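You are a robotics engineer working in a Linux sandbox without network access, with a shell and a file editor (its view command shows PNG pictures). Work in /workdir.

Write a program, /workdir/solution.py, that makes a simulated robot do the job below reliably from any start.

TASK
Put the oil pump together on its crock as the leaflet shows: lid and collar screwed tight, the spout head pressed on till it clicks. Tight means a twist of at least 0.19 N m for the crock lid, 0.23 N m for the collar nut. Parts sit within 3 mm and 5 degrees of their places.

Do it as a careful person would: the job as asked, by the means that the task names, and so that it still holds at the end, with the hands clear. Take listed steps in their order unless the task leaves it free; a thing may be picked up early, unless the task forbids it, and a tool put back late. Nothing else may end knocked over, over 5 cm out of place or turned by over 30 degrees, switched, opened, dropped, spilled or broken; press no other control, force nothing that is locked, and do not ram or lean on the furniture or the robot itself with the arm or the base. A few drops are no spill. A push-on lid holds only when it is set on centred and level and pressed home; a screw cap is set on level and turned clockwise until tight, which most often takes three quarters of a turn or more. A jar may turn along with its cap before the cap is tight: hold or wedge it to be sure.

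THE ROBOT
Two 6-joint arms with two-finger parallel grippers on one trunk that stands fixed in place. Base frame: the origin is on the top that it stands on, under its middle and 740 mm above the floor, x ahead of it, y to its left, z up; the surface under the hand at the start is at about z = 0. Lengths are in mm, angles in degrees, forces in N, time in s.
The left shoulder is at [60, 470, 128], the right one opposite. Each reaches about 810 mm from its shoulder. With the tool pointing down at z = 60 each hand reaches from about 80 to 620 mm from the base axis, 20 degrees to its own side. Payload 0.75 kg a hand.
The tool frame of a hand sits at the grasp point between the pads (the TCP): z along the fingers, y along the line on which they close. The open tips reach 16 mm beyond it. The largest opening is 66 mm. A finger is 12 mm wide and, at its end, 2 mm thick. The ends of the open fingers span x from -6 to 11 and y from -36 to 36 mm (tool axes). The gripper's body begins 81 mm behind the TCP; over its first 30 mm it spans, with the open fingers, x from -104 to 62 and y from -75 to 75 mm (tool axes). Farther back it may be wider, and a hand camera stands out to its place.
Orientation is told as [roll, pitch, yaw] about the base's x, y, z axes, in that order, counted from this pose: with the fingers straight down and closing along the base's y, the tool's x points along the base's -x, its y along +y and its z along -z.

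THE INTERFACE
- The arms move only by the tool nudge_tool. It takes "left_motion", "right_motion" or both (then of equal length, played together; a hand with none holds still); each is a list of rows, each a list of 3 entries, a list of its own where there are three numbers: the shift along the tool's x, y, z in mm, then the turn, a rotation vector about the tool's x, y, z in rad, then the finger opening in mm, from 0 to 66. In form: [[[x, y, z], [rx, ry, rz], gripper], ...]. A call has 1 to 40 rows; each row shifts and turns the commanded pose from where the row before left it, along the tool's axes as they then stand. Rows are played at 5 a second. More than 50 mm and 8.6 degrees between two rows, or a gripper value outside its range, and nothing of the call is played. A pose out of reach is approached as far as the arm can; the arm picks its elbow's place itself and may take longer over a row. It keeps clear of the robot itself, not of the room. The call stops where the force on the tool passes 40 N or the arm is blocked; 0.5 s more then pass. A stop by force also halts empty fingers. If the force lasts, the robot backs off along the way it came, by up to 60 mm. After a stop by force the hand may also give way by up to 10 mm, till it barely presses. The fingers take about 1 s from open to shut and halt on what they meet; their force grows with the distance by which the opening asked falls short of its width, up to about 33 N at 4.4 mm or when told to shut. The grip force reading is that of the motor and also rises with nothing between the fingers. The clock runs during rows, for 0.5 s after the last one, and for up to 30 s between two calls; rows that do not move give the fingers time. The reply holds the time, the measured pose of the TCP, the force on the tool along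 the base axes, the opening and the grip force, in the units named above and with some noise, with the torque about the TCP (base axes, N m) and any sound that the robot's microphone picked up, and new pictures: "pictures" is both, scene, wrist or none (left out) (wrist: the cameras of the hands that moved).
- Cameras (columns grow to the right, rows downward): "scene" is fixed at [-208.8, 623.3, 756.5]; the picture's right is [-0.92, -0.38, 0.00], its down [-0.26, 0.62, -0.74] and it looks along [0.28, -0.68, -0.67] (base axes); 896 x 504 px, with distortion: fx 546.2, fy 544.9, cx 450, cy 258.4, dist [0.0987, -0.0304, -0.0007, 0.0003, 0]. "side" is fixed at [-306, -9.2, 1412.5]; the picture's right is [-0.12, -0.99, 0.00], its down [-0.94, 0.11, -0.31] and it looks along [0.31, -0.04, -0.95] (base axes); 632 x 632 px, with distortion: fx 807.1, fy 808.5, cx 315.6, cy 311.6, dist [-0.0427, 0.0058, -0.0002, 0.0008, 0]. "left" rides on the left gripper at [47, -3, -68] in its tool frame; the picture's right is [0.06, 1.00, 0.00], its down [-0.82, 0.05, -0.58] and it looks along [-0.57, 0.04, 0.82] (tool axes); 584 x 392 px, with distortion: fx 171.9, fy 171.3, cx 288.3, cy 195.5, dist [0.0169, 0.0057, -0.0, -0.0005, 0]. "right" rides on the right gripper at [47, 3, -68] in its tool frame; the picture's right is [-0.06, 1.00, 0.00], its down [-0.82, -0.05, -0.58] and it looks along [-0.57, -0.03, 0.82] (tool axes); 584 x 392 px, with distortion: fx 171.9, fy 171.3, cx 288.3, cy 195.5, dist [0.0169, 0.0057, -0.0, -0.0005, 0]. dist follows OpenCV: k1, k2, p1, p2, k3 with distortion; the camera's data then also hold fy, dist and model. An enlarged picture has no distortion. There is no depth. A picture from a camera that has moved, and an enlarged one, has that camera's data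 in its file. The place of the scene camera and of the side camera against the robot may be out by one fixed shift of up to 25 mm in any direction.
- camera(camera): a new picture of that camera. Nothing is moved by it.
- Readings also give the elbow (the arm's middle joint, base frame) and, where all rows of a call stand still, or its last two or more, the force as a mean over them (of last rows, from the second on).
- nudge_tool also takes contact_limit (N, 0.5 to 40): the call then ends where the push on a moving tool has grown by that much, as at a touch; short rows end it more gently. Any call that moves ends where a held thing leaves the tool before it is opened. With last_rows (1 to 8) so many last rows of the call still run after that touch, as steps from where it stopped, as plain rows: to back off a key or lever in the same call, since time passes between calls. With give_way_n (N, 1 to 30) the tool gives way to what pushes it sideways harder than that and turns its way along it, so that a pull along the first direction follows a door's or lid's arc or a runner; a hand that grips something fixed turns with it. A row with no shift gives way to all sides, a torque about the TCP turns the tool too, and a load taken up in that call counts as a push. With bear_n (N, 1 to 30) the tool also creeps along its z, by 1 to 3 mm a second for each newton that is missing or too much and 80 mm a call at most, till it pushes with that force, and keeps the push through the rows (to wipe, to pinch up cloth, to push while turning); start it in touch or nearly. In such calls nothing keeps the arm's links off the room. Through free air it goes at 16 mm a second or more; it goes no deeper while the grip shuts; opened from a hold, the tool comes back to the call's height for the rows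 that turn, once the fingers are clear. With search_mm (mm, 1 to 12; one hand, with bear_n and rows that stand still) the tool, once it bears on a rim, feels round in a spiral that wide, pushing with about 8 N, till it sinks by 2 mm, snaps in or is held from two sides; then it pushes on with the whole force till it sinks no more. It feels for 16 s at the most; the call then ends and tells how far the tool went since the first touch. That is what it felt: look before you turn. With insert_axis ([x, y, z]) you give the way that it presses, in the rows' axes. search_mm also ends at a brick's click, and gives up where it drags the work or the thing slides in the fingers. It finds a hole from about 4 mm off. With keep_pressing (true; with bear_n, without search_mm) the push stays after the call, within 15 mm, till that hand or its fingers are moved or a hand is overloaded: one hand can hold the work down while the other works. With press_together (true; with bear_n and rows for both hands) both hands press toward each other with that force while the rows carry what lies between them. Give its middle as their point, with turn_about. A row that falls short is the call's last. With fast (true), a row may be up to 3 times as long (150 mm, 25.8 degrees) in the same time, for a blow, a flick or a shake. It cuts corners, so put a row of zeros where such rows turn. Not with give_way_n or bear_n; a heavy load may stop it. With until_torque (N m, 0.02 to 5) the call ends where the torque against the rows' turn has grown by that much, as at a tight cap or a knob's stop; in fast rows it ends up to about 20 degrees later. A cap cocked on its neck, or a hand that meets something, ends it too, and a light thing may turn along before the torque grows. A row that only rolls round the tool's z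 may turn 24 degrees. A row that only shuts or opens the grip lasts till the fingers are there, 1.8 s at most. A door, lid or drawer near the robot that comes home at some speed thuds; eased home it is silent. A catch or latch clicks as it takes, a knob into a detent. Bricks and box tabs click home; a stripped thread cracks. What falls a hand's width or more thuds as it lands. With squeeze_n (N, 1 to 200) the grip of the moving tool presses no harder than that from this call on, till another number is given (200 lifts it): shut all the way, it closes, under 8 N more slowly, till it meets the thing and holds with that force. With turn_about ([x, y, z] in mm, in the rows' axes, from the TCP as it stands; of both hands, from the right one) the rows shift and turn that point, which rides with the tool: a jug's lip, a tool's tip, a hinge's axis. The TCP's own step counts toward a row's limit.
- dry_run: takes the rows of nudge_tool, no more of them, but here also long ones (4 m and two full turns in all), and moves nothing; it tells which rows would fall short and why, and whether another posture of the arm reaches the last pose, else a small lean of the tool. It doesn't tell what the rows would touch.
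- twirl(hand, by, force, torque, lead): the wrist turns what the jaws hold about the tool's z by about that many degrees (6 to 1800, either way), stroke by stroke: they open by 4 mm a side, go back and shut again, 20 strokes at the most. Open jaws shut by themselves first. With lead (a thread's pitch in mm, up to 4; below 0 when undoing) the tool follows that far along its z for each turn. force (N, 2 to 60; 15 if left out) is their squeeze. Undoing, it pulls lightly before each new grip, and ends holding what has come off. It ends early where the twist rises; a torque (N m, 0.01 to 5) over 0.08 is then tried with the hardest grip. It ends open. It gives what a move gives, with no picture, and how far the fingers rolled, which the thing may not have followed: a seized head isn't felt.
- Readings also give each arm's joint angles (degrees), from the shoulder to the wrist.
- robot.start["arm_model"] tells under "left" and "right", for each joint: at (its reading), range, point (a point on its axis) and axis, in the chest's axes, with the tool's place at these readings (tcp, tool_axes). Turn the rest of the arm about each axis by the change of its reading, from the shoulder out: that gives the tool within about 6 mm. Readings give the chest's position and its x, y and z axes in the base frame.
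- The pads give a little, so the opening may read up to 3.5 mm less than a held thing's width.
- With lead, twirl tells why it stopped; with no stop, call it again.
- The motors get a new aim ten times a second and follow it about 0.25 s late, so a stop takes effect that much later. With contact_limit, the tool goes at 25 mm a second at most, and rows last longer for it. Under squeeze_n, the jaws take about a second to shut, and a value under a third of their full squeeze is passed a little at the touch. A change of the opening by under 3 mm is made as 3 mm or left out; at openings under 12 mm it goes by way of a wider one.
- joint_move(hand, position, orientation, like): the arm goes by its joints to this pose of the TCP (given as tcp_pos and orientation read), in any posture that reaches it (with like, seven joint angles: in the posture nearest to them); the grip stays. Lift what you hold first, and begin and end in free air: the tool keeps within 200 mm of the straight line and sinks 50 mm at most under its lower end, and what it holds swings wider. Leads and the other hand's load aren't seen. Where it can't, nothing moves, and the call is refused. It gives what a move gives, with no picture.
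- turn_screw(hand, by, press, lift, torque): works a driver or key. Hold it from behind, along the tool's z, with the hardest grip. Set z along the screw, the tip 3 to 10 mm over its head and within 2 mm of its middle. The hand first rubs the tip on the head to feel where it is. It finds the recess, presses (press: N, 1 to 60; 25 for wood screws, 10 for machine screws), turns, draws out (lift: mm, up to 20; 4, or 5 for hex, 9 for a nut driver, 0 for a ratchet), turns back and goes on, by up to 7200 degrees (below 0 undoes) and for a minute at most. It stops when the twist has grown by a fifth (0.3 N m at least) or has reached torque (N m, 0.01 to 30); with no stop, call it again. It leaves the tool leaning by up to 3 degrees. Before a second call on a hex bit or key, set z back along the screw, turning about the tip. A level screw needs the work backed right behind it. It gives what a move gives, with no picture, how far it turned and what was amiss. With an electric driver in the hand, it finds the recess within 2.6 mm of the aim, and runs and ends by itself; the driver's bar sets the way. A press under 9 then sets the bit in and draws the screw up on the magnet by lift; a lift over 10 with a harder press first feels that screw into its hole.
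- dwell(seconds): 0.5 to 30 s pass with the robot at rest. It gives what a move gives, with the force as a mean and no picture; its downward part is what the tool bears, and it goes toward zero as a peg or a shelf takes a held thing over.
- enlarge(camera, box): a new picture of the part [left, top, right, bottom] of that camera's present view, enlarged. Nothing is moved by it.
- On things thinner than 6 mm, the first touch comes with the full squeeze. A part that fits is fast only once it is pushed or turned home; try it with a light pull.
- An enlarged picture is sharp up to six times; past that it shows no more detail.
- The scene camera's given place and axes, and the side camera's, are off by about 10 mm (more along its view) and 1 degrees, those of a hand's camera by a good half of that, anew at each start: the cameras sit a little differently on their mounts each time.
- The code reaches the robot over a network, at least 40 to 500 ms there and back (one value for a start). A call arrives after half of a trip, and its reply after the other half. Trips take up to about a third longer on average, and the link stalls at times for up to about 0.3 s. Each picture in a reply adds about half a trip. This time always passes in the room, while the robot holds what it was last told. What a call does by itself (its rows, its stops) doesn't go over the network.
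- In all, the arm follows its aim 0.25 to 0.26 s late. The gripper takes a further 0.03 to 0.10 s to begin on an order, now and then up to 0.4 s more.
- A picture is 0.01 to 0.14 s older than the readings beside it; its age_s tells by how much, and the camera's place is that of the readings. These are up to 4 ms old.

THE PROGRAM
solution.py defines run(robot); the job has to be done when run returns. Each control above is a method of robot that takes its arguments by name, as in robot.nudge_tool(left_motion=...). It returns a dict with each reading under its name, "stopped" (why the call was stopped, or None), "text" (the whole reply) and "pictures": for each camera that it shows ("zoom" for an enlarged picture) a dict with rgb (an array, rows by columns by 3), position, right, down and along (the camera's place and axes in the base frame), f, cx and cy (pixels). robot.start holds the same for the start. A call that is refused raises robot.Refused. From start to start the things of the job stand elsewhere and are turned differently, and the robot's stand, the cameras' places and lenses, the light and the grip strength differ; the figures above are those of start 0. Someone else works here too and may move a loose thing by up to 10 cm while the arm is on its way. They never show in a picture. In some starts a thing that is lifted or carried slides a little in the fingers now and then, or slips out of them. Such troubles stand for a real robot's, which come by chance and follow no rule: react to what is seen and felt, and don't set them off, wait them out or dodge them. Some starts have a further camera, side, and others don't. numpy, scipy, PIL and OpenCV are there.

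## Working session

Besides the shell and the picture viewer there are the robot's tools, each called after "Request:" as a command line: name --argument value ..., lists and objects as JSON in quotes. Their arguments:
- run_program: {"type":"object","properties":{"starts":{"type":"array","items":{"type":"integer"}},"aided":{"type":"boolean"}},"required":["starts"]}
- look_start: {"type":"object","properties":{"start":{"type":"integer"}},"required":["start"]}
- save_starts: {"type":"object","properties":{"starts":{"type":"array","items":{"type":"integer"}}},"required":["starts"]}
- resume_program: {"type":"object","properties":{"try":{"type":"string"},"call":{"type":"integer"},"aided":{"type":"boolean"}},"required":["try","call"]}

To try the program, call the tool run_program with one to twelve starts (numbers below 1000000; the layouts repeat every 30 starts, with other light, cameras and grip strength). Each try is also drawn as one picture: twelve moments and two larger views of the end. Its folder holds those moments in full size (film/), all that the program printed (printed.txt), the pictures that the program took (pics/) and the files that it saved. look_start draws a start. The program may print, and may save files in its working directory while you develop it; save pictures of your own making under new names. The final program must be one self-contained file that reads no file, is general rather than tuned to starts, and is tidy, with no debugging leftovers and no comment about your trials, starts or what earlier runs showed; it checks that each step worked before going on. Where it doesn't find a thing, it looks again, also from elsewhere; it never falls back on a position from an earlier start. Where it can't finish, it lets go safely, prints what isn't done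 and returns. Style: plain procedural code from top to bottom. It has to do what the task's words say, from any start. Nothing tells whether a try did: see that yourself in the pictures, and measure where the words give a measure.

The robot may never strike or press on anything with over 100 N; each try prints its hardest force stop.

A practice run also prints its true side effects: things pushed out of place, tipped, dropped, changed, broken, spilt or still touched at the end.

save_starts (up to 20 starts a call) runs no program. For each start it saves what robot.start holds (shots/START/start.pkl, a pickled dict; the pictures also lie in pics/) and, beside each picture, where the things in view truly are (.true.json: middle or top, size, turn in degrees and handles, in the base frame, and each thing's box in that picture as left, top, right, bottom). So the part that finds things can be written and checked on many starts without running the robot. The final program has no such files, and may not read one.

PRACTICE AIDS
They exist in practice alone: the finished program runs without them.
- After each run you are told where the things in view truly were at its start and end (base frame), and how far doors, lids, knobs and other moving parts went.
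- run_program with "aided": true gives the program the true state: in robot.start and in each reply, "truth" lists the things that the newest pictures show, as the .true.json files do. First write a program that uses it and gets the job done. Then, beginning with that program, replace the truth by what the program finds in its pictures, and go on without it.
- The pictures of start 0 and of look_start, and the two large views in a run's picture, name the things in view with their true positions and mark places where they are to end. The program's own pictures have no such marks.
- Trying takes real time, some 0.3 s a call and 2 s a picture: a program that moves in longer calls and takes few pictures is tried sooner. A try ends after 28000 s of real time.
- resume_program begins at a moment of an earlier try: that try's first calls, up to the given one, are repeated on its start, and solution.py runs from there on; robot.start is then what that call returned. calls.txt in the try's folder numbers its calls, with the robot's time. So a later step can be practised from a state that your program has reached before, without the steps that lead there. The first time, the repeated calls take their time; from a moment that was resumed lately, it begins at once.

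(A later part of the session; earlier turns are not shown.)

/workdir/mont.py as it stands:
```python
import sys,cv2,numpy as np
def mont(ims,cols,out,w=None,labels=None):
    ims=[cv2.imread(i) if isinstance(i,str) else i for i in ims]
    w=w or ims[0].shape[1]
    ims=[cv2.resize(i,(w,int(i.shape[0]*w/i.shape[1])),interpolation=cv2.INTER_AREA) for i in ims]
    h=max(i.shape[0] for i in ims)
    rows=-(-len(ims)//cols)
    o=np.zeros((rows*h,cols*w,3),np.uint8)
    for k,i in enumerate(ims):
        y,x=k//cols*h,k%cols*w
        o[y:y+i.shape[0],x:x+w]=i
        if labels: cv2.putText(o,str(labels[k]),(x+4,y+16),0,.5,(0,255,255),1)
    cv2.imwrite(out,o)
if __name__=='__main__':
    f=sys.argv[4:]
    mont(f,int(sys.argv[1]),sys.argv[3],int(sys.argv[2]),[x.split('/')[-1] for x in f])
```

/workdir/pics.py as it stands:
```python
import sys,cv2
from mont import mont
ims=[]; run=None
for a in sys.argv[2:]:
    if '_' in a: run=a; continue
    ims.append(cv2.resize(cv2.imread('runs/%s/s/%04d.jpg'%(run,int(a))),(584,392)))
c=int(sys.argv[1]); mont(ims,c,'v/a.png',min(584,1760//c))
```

View /workdir/v/a.png

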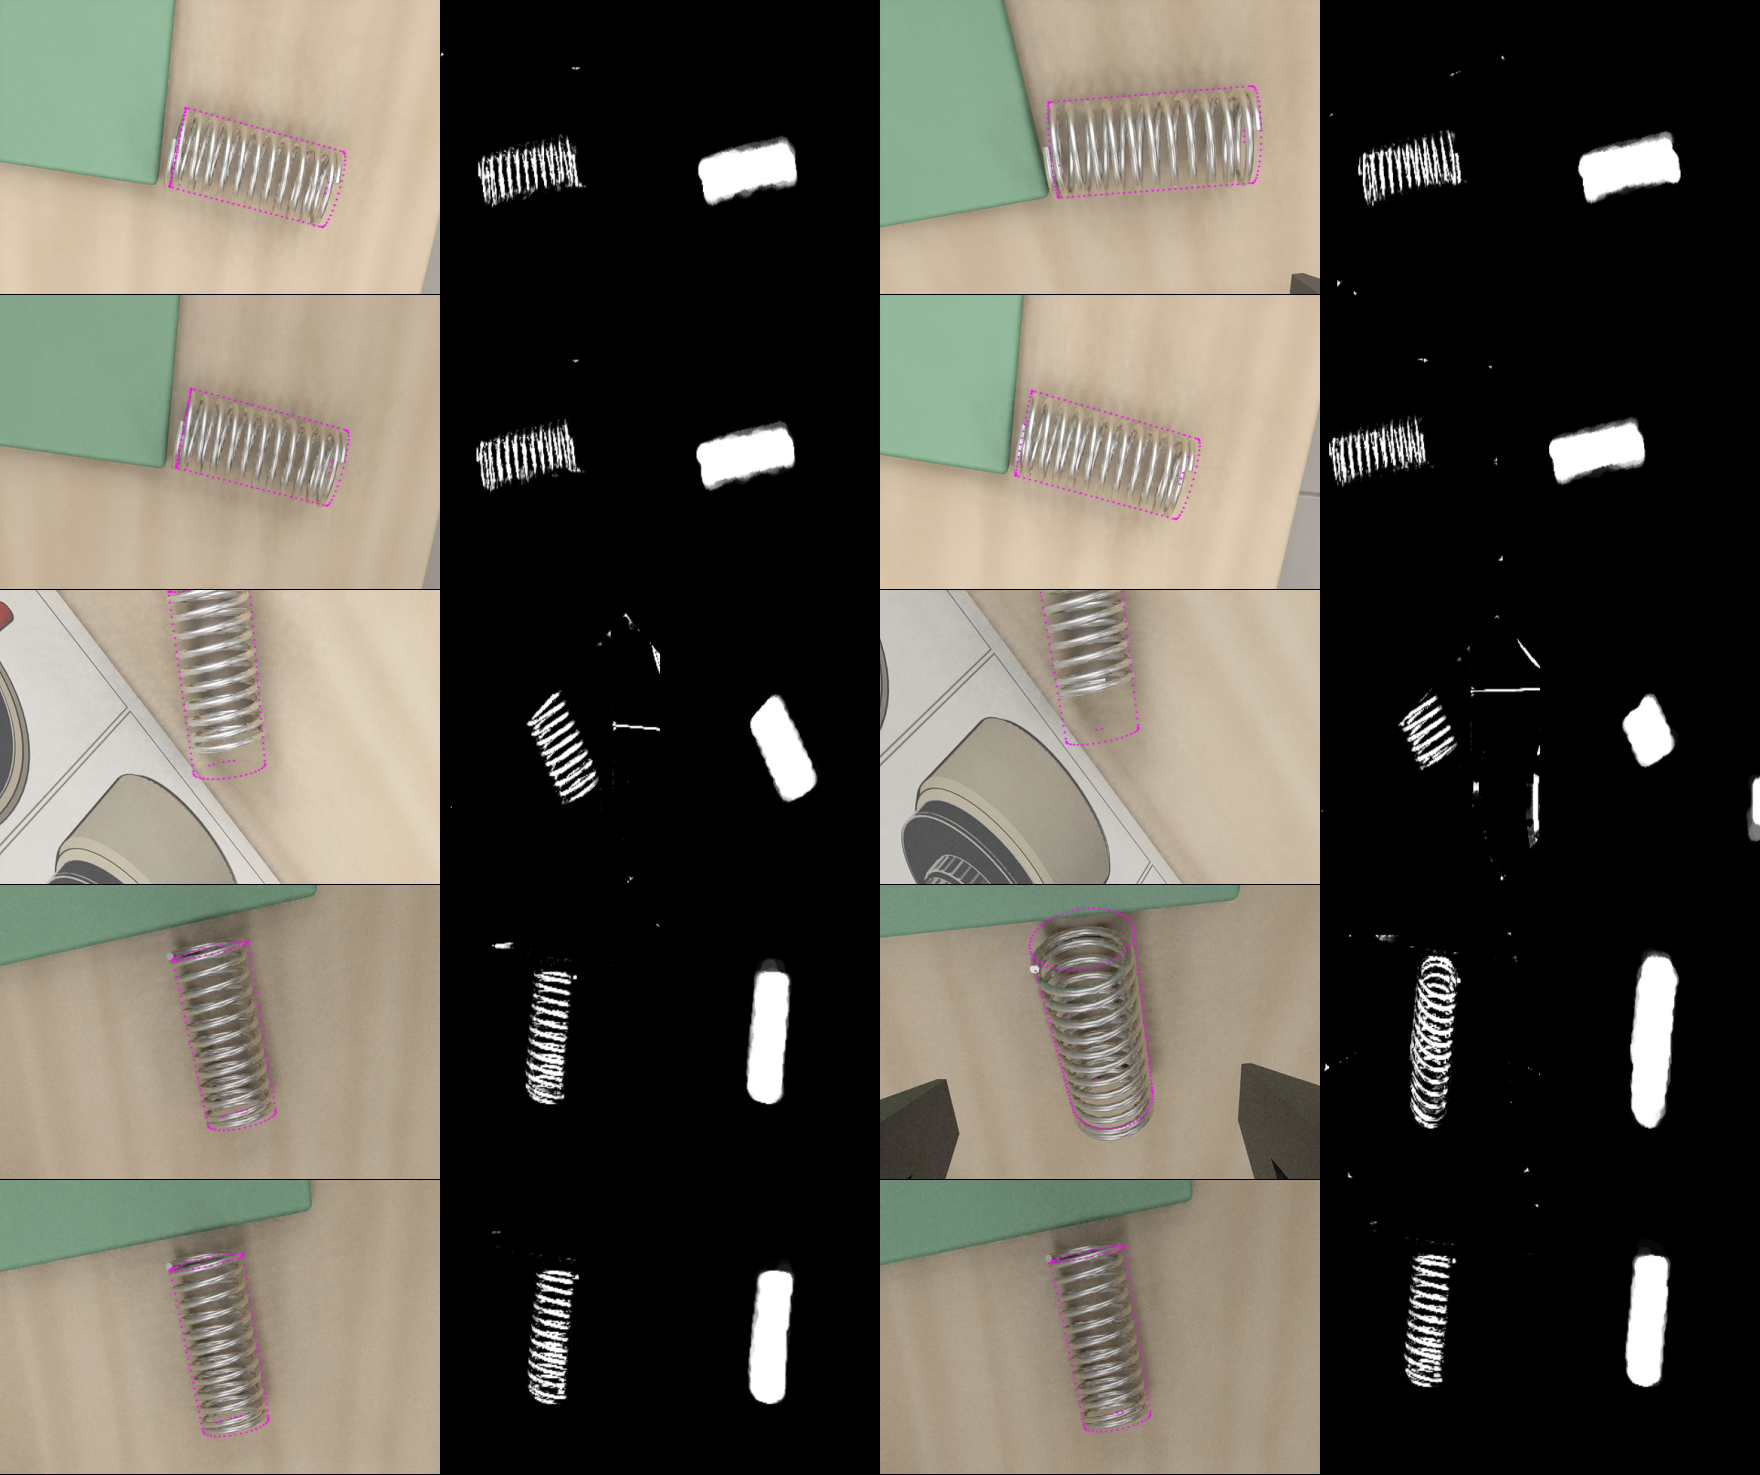

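```bash
cd /workdir && sed -n 92,282p runs/032_start17/trace.txt | cut -c1-230
```

```text
[149] ===== barrel
[152]   fit crock+lid [ 0.  -0.   0.  -0.9 -2.2  0.8] 0.77 at [188.2 -23.4  96.2]
[154]   fit barrel [-0.   0.  -0.  -1.9 -0.3 -0.3] 0.89 at [ 256.5 -375.4   14.2]
[154]   (fit) barrel [-0.6  0.  -0.1 -0.   0.   0.1] 0.78
[154]   score barrel 1 1.15 [ 256.5 -375.3   13.6] tilt 87 sunk 1.8
[154]   (fit) barrel [-0.6  0.  -0.1 -1.9 -0.3 -0.2] 0.78
[154]   score barrel 1 1.15 [ 256.5 -375.3   13.6] tilt 87 sunk 1.8
[154]   (fit) barrel [-25.7  -0.1  -5.9  -4.7   0.5  12. ] 0.42
[154]   score barrel 1 0.81 [ 246.7 -486.9   57.4] tilt 118 sunk 16.9
[155] plan barrel right price 14.2 straight depth 5 lean 48 tilt 39 116 64 [-38.    3.3 142.2  35.7  63.5  27.8] 1.6s
[157]   fit barrel [-0.   0.   0.  -2.   0.8 -0.5] 0.85 at [ 254.6 -374.6   13.1]
[157]   (fit) barrel [-0.4  0.   0.2 -0.1 -0.2  0.2] 0.76
[157]   score barrel 1 1.11 [ 254.3 -374.8   12.9] tilt 86 sunk 2.5
[157]   (fit) barrel [-0.4  0.   0.2 -2.   0.5 -0.3] 0.76
[157]   score barrel 1 1.11 [ 254.3 -374.8   12.9] tilt 86 sunk 2.5
[157]   (fit) barrel [ 1.9 -0.   0.2 -2.   0.1  0.3] 0.57
[157]   score barrel 1 0.89 [ 253.5 -495.2   18.3] tilt 91 sunk 4.1
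[159]   settle 2 [ -0.2   0.7 -17.3] -> [-0.1 -0.1  0.   0.4  0.2 -2. ]
[165]   glide True 53->28 now 28.9 lag [-0.2 -0.9  0.5 -0.  -0.1  0.7] lat 0.7 Fz [5, 4, 5, 4, 4, 3]
[168]   glide True 28->22 now 21.8 lag [-0.3  0.5 -0.5] lat 0.8 Fz [4, 5, 4]
[168]   settle 0 [0.3 0.2 0.5] -> [ 0.  -0.2 -0.3  0.3  0.2  0.5]
[169]   grip 0 -> 37.8 19.0
[173]   glide True 21->45 now 44.5 lag [ 0.5 -0.5  0.3  0.2] lat 1.9 Fz [-8, -7, -8, -8]
[175]   settle 1 [-1.4 -3.3  2.7] -> [-0.4  0.6 -0.5 -0.2 -0.9 -2.1]
[176]   fit barrel [-0.2  0.3  0.8  1.1 -0.3  0.5] 0.68 at [203.1   3.4 153.8]
[176]   fit crock+lid [-0.  0. -0. -0.  0. -0.] 0.00 at [188.2 -23.4  96.2]
[176]   EXC Mishap('the crock is not where it was')
[176]   truth barrel [202.0, 8.0, 212.0] yaw 135.0 tilt 1 [151.0, 272.0] {}
[176]   truth crock [187.0, -20.0, 54.0] yaw -91.0 tilt 0 [0.0, 108.0] {}
[181]   glide True 275->305 now 306.2 lag [ 2.9 -0.3  0.8 -0.1 -1.5] lat 1.1 Fz [-2, -4, -7, -7, -7]
[183]   fit barrel [ 0.   3.8 -0.1 -0.9  0.2  4.7] 0.58 at [ 254.3 -368.3   58.9]
[183]   fit barrel [-0.  19.4 -0.1  0.2  0.1 -0.3] 0.76 at [ 254.4 -370.7   54.2]
[183]   (fit) barrel [ -0.1  11.5   0.7   7.2  -0.3 -12.9] 0.32
[183]   (fit) barrel [-0.   9.4 -0.   0.2  0.1 -0.3] 0.76
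[183]   (fit) barrel [-0.   9.4 -0.1 -1.   0.1 -7.1] 0.74
[183]   (fit) barrel [-0.1  3.8 -0.2 -1.4  0.2 -2.2] 0.58
[183]   (fit) barrel [-0.2 -5.5  1.   0.1 -0.3  3.2] 0.64
[183]   (fit) barrel [-0.1 -6.2 -0.1 -0.1  0.2 -2.2] 0.59
[183]   fit barrel [  0.  -19.7   0.   -5.7  -0.   -4.2] 0.86 at [ 254.4 -377.7   55.4]
[183]   (fit) barrel [  0.  -15.5   1.1   1.9  -0.3  -3.5] 0.64
[184]   settle 1 [-12.7   0.4   2.9] -> [-0.4  0.2  0.1 -1.3 -0.9  0.1]
[188]   glide True 43->19 now 18.5 lag [ 1.2 -0.3  0.  -0.4] lat 0.8 Fz [4, 4, 5, 5]
[193]   glide True 19->9 now 10.9 lag [-0.6  0.5  1.6  1.7  2. ] lat 2.5 Fz [3, 0, 3, 7, 14]
[194]   grip 64 -> 63.8 0.1
[199]   glide True 17->47 now 45.8 lag [ 1.4  0.6 -0.3  0.3  0.7] lat 1.3 Fz [-8, -8, -6, -8, -7]
[199] KEPT w_barrel_199
[199] ===== barrel
[201]   fit crock+lid [ 0.  -0.   0.   0.  -0.2  0. ] 0.76 at [188.3 -23.7  96.2]
[203]   fit barrel [-0.   0.   0.  -1.8  1.  16.9] 0.63 at [ 255.  -373.9   27.8]
[203]   (fit) barrel [ 1.2  0.   1.4 -0.5  0.4  1.3] 0.42
[203]   score barrel 1 0.78 [ 253.2 -373.5   30.4] tilt 88 sunk -14.9
[203]   (fit) barrel [ 6.3 -0.   1.4 -1.3  0.1 10.1] 0.44
[203]   score barrel 1 0.79 [ 254.  -374.7   27.6] tilt 93 sunk -2.0
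[203]   (fit) barrel [-6.1 -0.1 -1.2  0.5  3.9  3.1] 0.46
[203]   score barrel 1 0.84 [ 254.7 -490.    27.9] tilt 100 sunk 12.0
[204] plan barrel right price 15.5 straight depth 5 lean 48 tilt 45 116 64 [ -39.4    6.   140.7   37.4   68.3 -155.7] 1.9s
[206]   fit barrel [ 0.  -0.   0.  -1.3  5.9 -1.5] 0.82 at [ 252.7 -368.8   26.1]
[206]   (fit) barrel [-0.1 -0.   0.3 -0.3  0.1 -0.1] 0.65
[206]   score barrel 1 0.86 [ 252.2 -368.7   26. ] tilt 93 sunk -0.5
[206]   (fit) barrel [ 0.1  0.1 -3.   1.5  5.5 -1.2] 0.70
[206]   score barrel 1 0.88 [ 258.7 -369.2   26.4] tilt 93 sunk -0.7
[206]   (fit) barrel [-2.8  0.1 -2.   1.8  4.6 -0.8] 0.36
[206]   score barrel 1 0.49 [ 255.4 -490.    24. ] tilt 90 sunk -3.8
[208]   settle 2 [  2.3  -4.3 -21. ] -> [-0.8 -0.  -0.3  0.2 -0.2 -4.2]
[214]   glide True 55->32 now 31.9 lag [-0.3  1.1 -0.5  0.6  0.3 -0.6] lat 0.8 Fz [3, 4, 4, 5, 4, 4]
[217]   glide True 32->27 now 27.5 lag [ 0.3 -0.5  0.7] lat 1.2 Fz [5, 4, -4]
[217]   settle 0 [-0.6 -0.3 -0.7] -> [-0.2  0.3 -0.2 -0.6 -0.3 -0.7]
[218]   grip 0 -> 38.0 19.1
[222]   glide True 28->52 now 52.2 lag [ 1.6  0.2  0.3 -0.3] lat 1.7 Fz [-8, -8, -8, -7]
[225]   settle 2 [ 3.6 -1.3  2.9] -> [-0.4 -0.2 -1.   0.2  0.7 -3.1]
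[226]   fit barrel [ 0.4  0.7  1.8 -0.9  0.1  1.6] 0.67 at [158.3 -15.8 152.3]
[226]   fit crock+lid [-0.   0.   0.  -1.1 -0.8  1.5] 0.80 at [187.2 -24.5  97.7]
[226]   fit lid [ 0.   0.   0.  -0.1 -0.   0.4] 0.76 at [187.2 -24.5  98.1]
[231]   settle 5 [-28.8   4.2   1.3] -> [-0.1  0.  -0.7  0.9  0.2  0.4]
[232]   fit barrel [ 0.2  0.   0.8 -0.  -0.  -0. ] 0.67 at [187.7 -23.  151.2]
[232]   fit lid [ 0.   0.   0.  -0.4 -0.2 -0.7] 0.73 at [187.6 -24.3  97.4]
[233]   settle 1 [0.7 1.5 1. ] -> [ 0.   0.  -0.3  0.8  0.1 -0.6]
[234]   fit barrel [ 0.   0.1  0.1  0.  -0.  -0. ] 0.67 at [187.6 -24.6 149.8]
[234]   fit lid [ 0.   0.   0.   0.3  0.1 -0. ] 0.77 at [187.3 -24.4  97.4]
[235]   settle 1 [ 1.1  0.4 -0.5] -> [-0.1  0.   0.   0.2 -0.  -0.4]
[241]   glide False 150->135 now 142.7 lag [ 1.4  0.3 -0.2  2.2  4.6  7.3] lat 1.4 Fz [5, 3, 6, 4, 9, -1]
[244]   glide True 261->277 now 272.4 lag [ 2.9 -0.2  4.1] lat 1.0 Fz [-6, -3, -6]
[246]   settle 1 [-0.3  1.3 14.3] -> [-0.5 -0.  -0.7 -0.4 -0.3 -0.9]
[247]   fit barrel [ 0.1  0.   0.3 -0.1  0.   0.1] 0.68 at [154.3 -21.2 156.8]
[247]   fit crock+lid [-0.  -0.   0.   0.1 -0.  -0. ] 0.79 at [187.5 -24.4  97.4]
[247]   fit lid [ 0.   0.  -0.  -0.  -0.   0.4] 0.69 at [187.5 -24.4  97.8]
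[251]   settle 4 [-32.3  -2.2   6.6] -> [-0.5  0.2 -1.3 -0.1 -1.   0.6]
[252]   fit barrel [-0.1  0.  -0.3  0.   0.  -0. ] 0.69 at [186.1 -26.1 151.2]
[252]   fit lid [ 0.   0.  -0.   0.2 -0.2 -0.5] 0.74 at [187.3 -24.2  97.3]
[254]   settle 2 [ 0.2 -1.7  1.2] -> [-0.  -0.1 -0.3 -0.  -0.1 -0.7]
[260]   glide False 150->135 now 142.3 lag [ 0.4  1.7 -0.6  1.9  4.3  7. ] lat 1.1 Fz [0, 5, 6, 3, 12, -2]
[263]   glide True 261->277 now 272.7 lag [1.2 1.5 3.8] lat 1.0 Fz [-6, 0, -6]
[265]   settle 1 [-1.6  2.  13.3] -> [-0.1 -0.6 -0.9  0.9  0.5  1.4]
[266]   fit barrel [ 0. -0.  0. -0.  0.  0.] 0.69 at [155.3 -21.2 158.2]
[266]   fit crock+lid [ 0.   0.  -0.   0.  -0.2  0.3] 0.79 at [187.3 -24.5  97.6]
[266]   fit lid [ 0.   0.  -0.  -0.1  0.1  0.6] 0.70 at [187.5 -24.6  98.2]
[272]   settle 6 [-31.3  -1.7   8.4] -> [ 0.   0.  -0.8  0.5  0.6  0.3]
[273]   fit barrel [-0.   0.1 -0.1 -0.  -0.  -0. ] 0.69 at [187.  -24.6 151.4]
[273]   fit lid [ 0.   0.  -0.   0.2 -0.3 -0.7] 0.76 at [187.3 -24.3  97.5]
[275]   settle 2 [0.8 0.2 1. ] -> [-0.1 -0.2 -0.2 -0.3 -0.2 -0.3]
[281]   glide False 150->135 now 142.2 lag [0.9 1.7 0.9 1.7 4.1 6.7] lat 1.8 Fz [4, 4, 3, 6, 13, -2]
[284]   glide True 260->277 now 276.0 lag [ 3.8 -0.   0.7] lat 0.6 Fz [-6, -5, -7]
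[286]   settle 1 [ 0.5  2.1 16. ] -> [-0.3  0.  -0.6 -0.1  0.2 -0.4]
[287]   fit barrel [-0.1 -0.1 -0.2 -0.   0.   0.1] 0.68 at [154.3 -21.7 157.4]
[287]   fit crock+lid [ 0.   0.  -0.   0.  -0.   0.4] 0.77 at [187.3 -24.3  97.9]
[287]   fit lid [ 0.   0.   0.  -0.1  0.1  0.3] 0.69 at [187.4 -24.5  98.1]
[292]   settle 5 [-32.2  -2.6   6.8] -> [-0.3  0.  -0.8  0.6 -0.4  0.1]
[293]   fit barrel [ 0.1 -0.   0.2  0.1 -0.  -0.1] 0.68 at [187.5 -25.  151.1]
[293]   fit lid [ 0.   0.   0.  -0.4 -0.  -0.8] 0.76 at [187.8 -24.4  97.4]
[293]   settle 0 [ 0.3 -0.2  1. ] -> [-0.1  0.  -0.9  0.3 -0.2  1. ]
[299]   glide False 150->135 now 142.1 lag [-0.1  1.   1.8  2.   4.   6.7] lat 3.1 Fz [3, 4, 2, 8, 10, 0]
[302]   glide True 260->277 now 278.0 lag [ 4.1  0.8 -1.5] lat 0.9 Fz [-6, -5, -6]
[304]   settle 1 [ 0.9  1.6 15.7] -> [-0.9 -0.2 -0.5 -0.4 -0.7 -1.7]
[305]   fit barrel [-0.2 -0.1 -0.7 -0.1  0.1  0.2] 0.65 at [154.  -23.4 155.7]
[305]   fit crock+lid [ 0.  -0.   0.  -0.1  0.1 -1.9] 0.78 at [187.6 -24.4  95.5]
[305]   fit lid [0.  0.  0.  0.1 0.1 0.8] 0.68 at [187.5 -24.5  96.3]
[309]   settle 4 [-32.2  -4.3   7.1] -> [-0.4 -0.  -1.2 -0.2  0.6  0.3]
[310]   fit barrel [ 0.1  0.1  0.5  0.1 -0.  -0.1] 0.65 at [187.2 -23.2 149.5]
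[310]   fit lid [ 0.   0.   0.   0.  -0.2  0.8] 0.78 at [187.5 -24.3  97.1]
[311]   settle 1 [ 0.1  1.4 -0.4] -> [-0.1  0.  -0.9  0.3  0.4  0.2]
[317]   glide False 150->135 now 142.4 lag [-0.1  0.4  0.7  1.6  4.1  7.3] lat 1.5 Fz [4, 5, 2, 3, 8, -4]
[320]   glide True 261->277 now 274.9 lag [1.5 0.  1.6] lat 0.5 Fz [-4, -6, -7]
[322]   settle 1 [-0.5  0.7 13.5] -> [-0.4 -0.2 -0.5  0.5 -0.3 -0.7]
[323]   fit barrel [-0.1 -0.1 -0.2 -0.1  0.   0.1] 0.65 at [154.8 -22.  157.1]
[323]   fit crock+lid [ 0.  -0.  -0.   0.  -0.1  0.1] 0.79 at [187.5 -24.4  97.2]
[323]   fit lid [0.  0.  0.  0.  0.1 0.5] 0.72 at [187.5 -24.6  97.7]
[327]   settle 4 [-31.7  -2.7   6.6] -> [-0.4  0.  -1.   0.3  0.1 -0.5]
[328]   fit barrel [-0.1  0.1 -0.3 -0.   0.   0. ] 0.65 at [186.7 -25.8 150. ]
[328]   fit lid [ 0.   0.   0.   0.2  0.1 -0.3] 0.76 at [187.2 -24.7  97.4]
[330]   settle 2 [ 0.7 -0.3 -0.3] -> [-0.3  0.1 -0.5  0.2 -0.4 -0. ]
[336]   glide False 150->135 now 142.2 lag [ 1.4 -1.1 -0.4  1.8  4.1  6.8] lat 1.4 Fz [4, 4, 3, 5, 9, 1]
[339]   glide True 261->277 now 277.1 lag [ 2.3 -1.9 -0.2] lat 0.9 Fz [-5, -6, -5]
[339]   EXC Mishap('the barrel does not go in')
[339]   truth barrel [187.0, -26.0, 216.0] yaw 67.0 tilt 3 [155.0, 278.0] {}
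[339]   truth crock [187.0, -20.0, 54.0] yaw -91.0 tilt 0 [0.0, 108.0] {}
[344]   glide True 277->307 now 307.5 lag [-2.1  1.2  0.8  0.  -0.3] lat 0.7 Fz [-7, -8, -7, -7, -8]
[346]   fit barrel [-0.5 -0.1 -2.5  0.  -0.1 -0.3] 0.66 at [ 255.2 -365.5   67.1]
[347]   settle 1 [-10.5  -3.6  -4.3] -> [-0.3  0.1  0.3 -0.8  0.4 -1. ]
[351]   glide True 56->32 now 31.9 lag [-0.4  0.8 -0.4 -0.5] lat 1.7 Fz [3, 4, 4, 5]
[357]   glide True 32->22 now 24.9 lag [-0.1 -0.   0.1 -0.2  0.8  2.4] lat 2.1 Fz [4, 3, 1, 3, 9, 15]
[358]   grip 64 -> 64.0 0.1
[363]   glide True 25->55 now 54.8 lag [ 1.   0.4 -0.1  0.2 -0.2] lat 1.1 Fz [-8, -7, -8, -7, -6]
[363] KEPT w_barrel_363
[363] ===== barrel
[365]   fit barrel [-0.  -0.   0.  -2.1 -2.3 -6.6] 0.79 at [ 258.6 -372.    18.3]
[365]   (fit) barrel [-5.5  0.3 -0.3 -0.2  0.2  1.4] 0.78
[365]   score barrel 1 1.16 [ 258.8 -371.9   14. ] tilt 87 sunk 1.4
[365]   (fit) barrel [-5.5  0.3 -0.3 -2.3 -2.2 -5.1] 0.78
[365]   score barrel 1 1.17 [ 258.8 -371.9   14. ] tilt 87 sunk 1.4
[365]   (fit) barrel [-9.6  0.8 -1.  -1.6  3.5 -7.6] 0.52
[365]   score barrel 1 0.73 [ 252.5 -485.5   21.6] tilt 97 sunk 12.7
[366] plan barrel right price 17.0 straight depth 5 lean 72 tilt 15 116 64 [ -19.6  -12.3  148.4   21.5   48.5 -121.9] 1.7s
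[368]   fit barrel [ 0.   0.   0.  -1.5  0.9  0.4] 0.84 at [ 257.3 -371.    14.4]
[368]   (fit) barrel [ 0.1  0.   0.3 -0.1  0.   0.2] 0.69
[368]   score barrel 1 0.99 [ 256.9 -370.9   14.7] tilt 87 sunk 0.7
[368]   (fit) barrel [ 0.1  0.   0.3 -1.6  0.9  0.6] 0.69
[368]   score barrel 1 0.99 [ 256.9 -370.9   14.7] tilt 87 sunk 0.7
[368]   (fit) barrel [-3.   0.1  0.1 -1.8 -1.9  1. ] 0.42
[368]   score barrel 1 0.75 [ 251.  -493.3   23.9] tilt 96 sunk 8.1
[370]   settle 2 [  0.4  -2.4 -16.2] -> [ 0.1  0.2 -0.2 -0.3 -0.2 -1.5]
[376]   glide True 64->33 now 33.6 lag [ 0.7 -0.1  0.2  0.2  0.  -0. ] lat 1.0 Fz [5, 4, 5, 5, 5, 4]
[379]   glide True 33->26 now 25.6 lag [ 0.3 -0.9  0.1] lat 1.0 Fz [5, 4, 1]
[379]   settle 0 [ 0.9 -0.2 -0.1] -> [ 0.2  0.2  0.7  0.9 -0.2 -0.1]
[380]   grip 0 -> 38.0 19.2
[384]   glide True 25->49 now 48.9 lag [0.6 0.  0.1 0.5] lat 2.1 Fz [-8, -8, -7, -6]
[387]   settle 2 [-4.6  0.5  5. ] -> [-0.1 -0.1  0.5  0.4 -0.1  1.1]
[388]   fit barrel [ 0.   0.1  0.3 -0.9 -0.1 -0.2] 0.67 at [216.6 -37.8 158.2]
[388]   fit crock+lid [ 0.  -0.   0.   1.2  0.1 -2.2] 0.76 at [188.4 -24.6  95.2]
[388]   fit lid [ 0.  -0.   0.  -0.1  0.1 -0. ] 0.69 at [188.5 -24.7  95.2]
[394]   settle 6 [-30.6   2.   10.5] -> [ 0.1  0.1  0.4  0.2  0.1 -0.1]
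[395]   fit barrel [ 0.   0.   0.   0.1 -0.  -0. ] 0.66 at [188.1 -25.5 147.8]
[395]   fit lid [-0.   0.  -0.   0.3 -0.4  0.7] 0.69 at [188.2 -24.3  95.9]
[399]   settle 4 [-0.2  0.4 -0.7] -> [-0.1 -0.  -0.1  0.6  0.1 -0.4]
[405]   glide True 149->134 now 132.7 lag [ 1.4  3.2  1.5  1.7 -0.1 -1.2] lat 0.8 Fz [0, 2, 2, 3, 3, 0]
[425]   glide True 134->36 now 36.4 lag [ 0.9  0.7 -0.2  0.1 -0.1  0.2  0.3 -0.7  0.8 -0.5  0.1 -0.4  0.   1.   0.2 -0.4 -0.5  0.8  0.  -0. ] lat 0.9 Fz [3, 4, 4, 3, 3, 4, 4, 4, 3, 3, 2, 2, 3, 3, 4, 3, 2, 4, 4, 3]
[426]   grip 64 -> 64.0 0.1
[431]   glide True 151->181 now 179.0 lag [ 5.1  1.2  1.  -3.8  1.7] lat 1.0 Fz [-6, -6, -6, -5, -4]
[433]   fit crock+lid [ 0.  -0.   0.   0.4  0.4  0.3] 0.61 at [188.3 -23.6  96.2]
[433]   fit crock+lid+barrel [0.  0.  0.  0.4 0.4 0.6] 0.71 at [188.7 -23.9  29. ]
[433]   (fit) barrel [0.  0.  0.  0.4 0.4 0.4] 0.66
[433]   fit barrel [ 0.  -0.1 -0.  -0.3  0.4  1.2] 0.63 at [188.9 -24.3  30.2]
[433]   fit barrel [ 0.  -0.1 -0.  -0.2  0.4 -2.8] 0.63 at [188.9 -24.3  30.2]
[433]   (fit) barrel [-2.4  0.4 -0.   1.  -0.3  7.1] 0.35
[433]   (fit) barrel [-1.  -0.2  0.   0.7 -0.3  0.9] 0.24
[433]   fit crock+lid [ 0.  -0.   0.  -0.1  0.  -0.2] 0.75 at [188.3 -23.5  96.3]
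[433]   on_stack barrel True [-0.   0.1 -0.   0.4 -0.5  1.4]
[433]   truth barrel [188.0, -20.0, 88.0] yaw -124.0 tilt 0 [28.0, 148.0] {}
[433]   truth barrel [188.0, -20.0, 88.0] yaw -124.0 tilt 0 [28.0, 148.0] {}
[433]   truth crock [187.0, -20.0, 54.0] yaw -91.0 tilt 0 [0.0, 108.0] {}
[433] KEPT w_ball_433
[433] ===== ball
```

```bash
cd /workdir && python pics.py 3 032_start17 154 157 176 183 203 206 226 234 395
```

```text
(no output)
```

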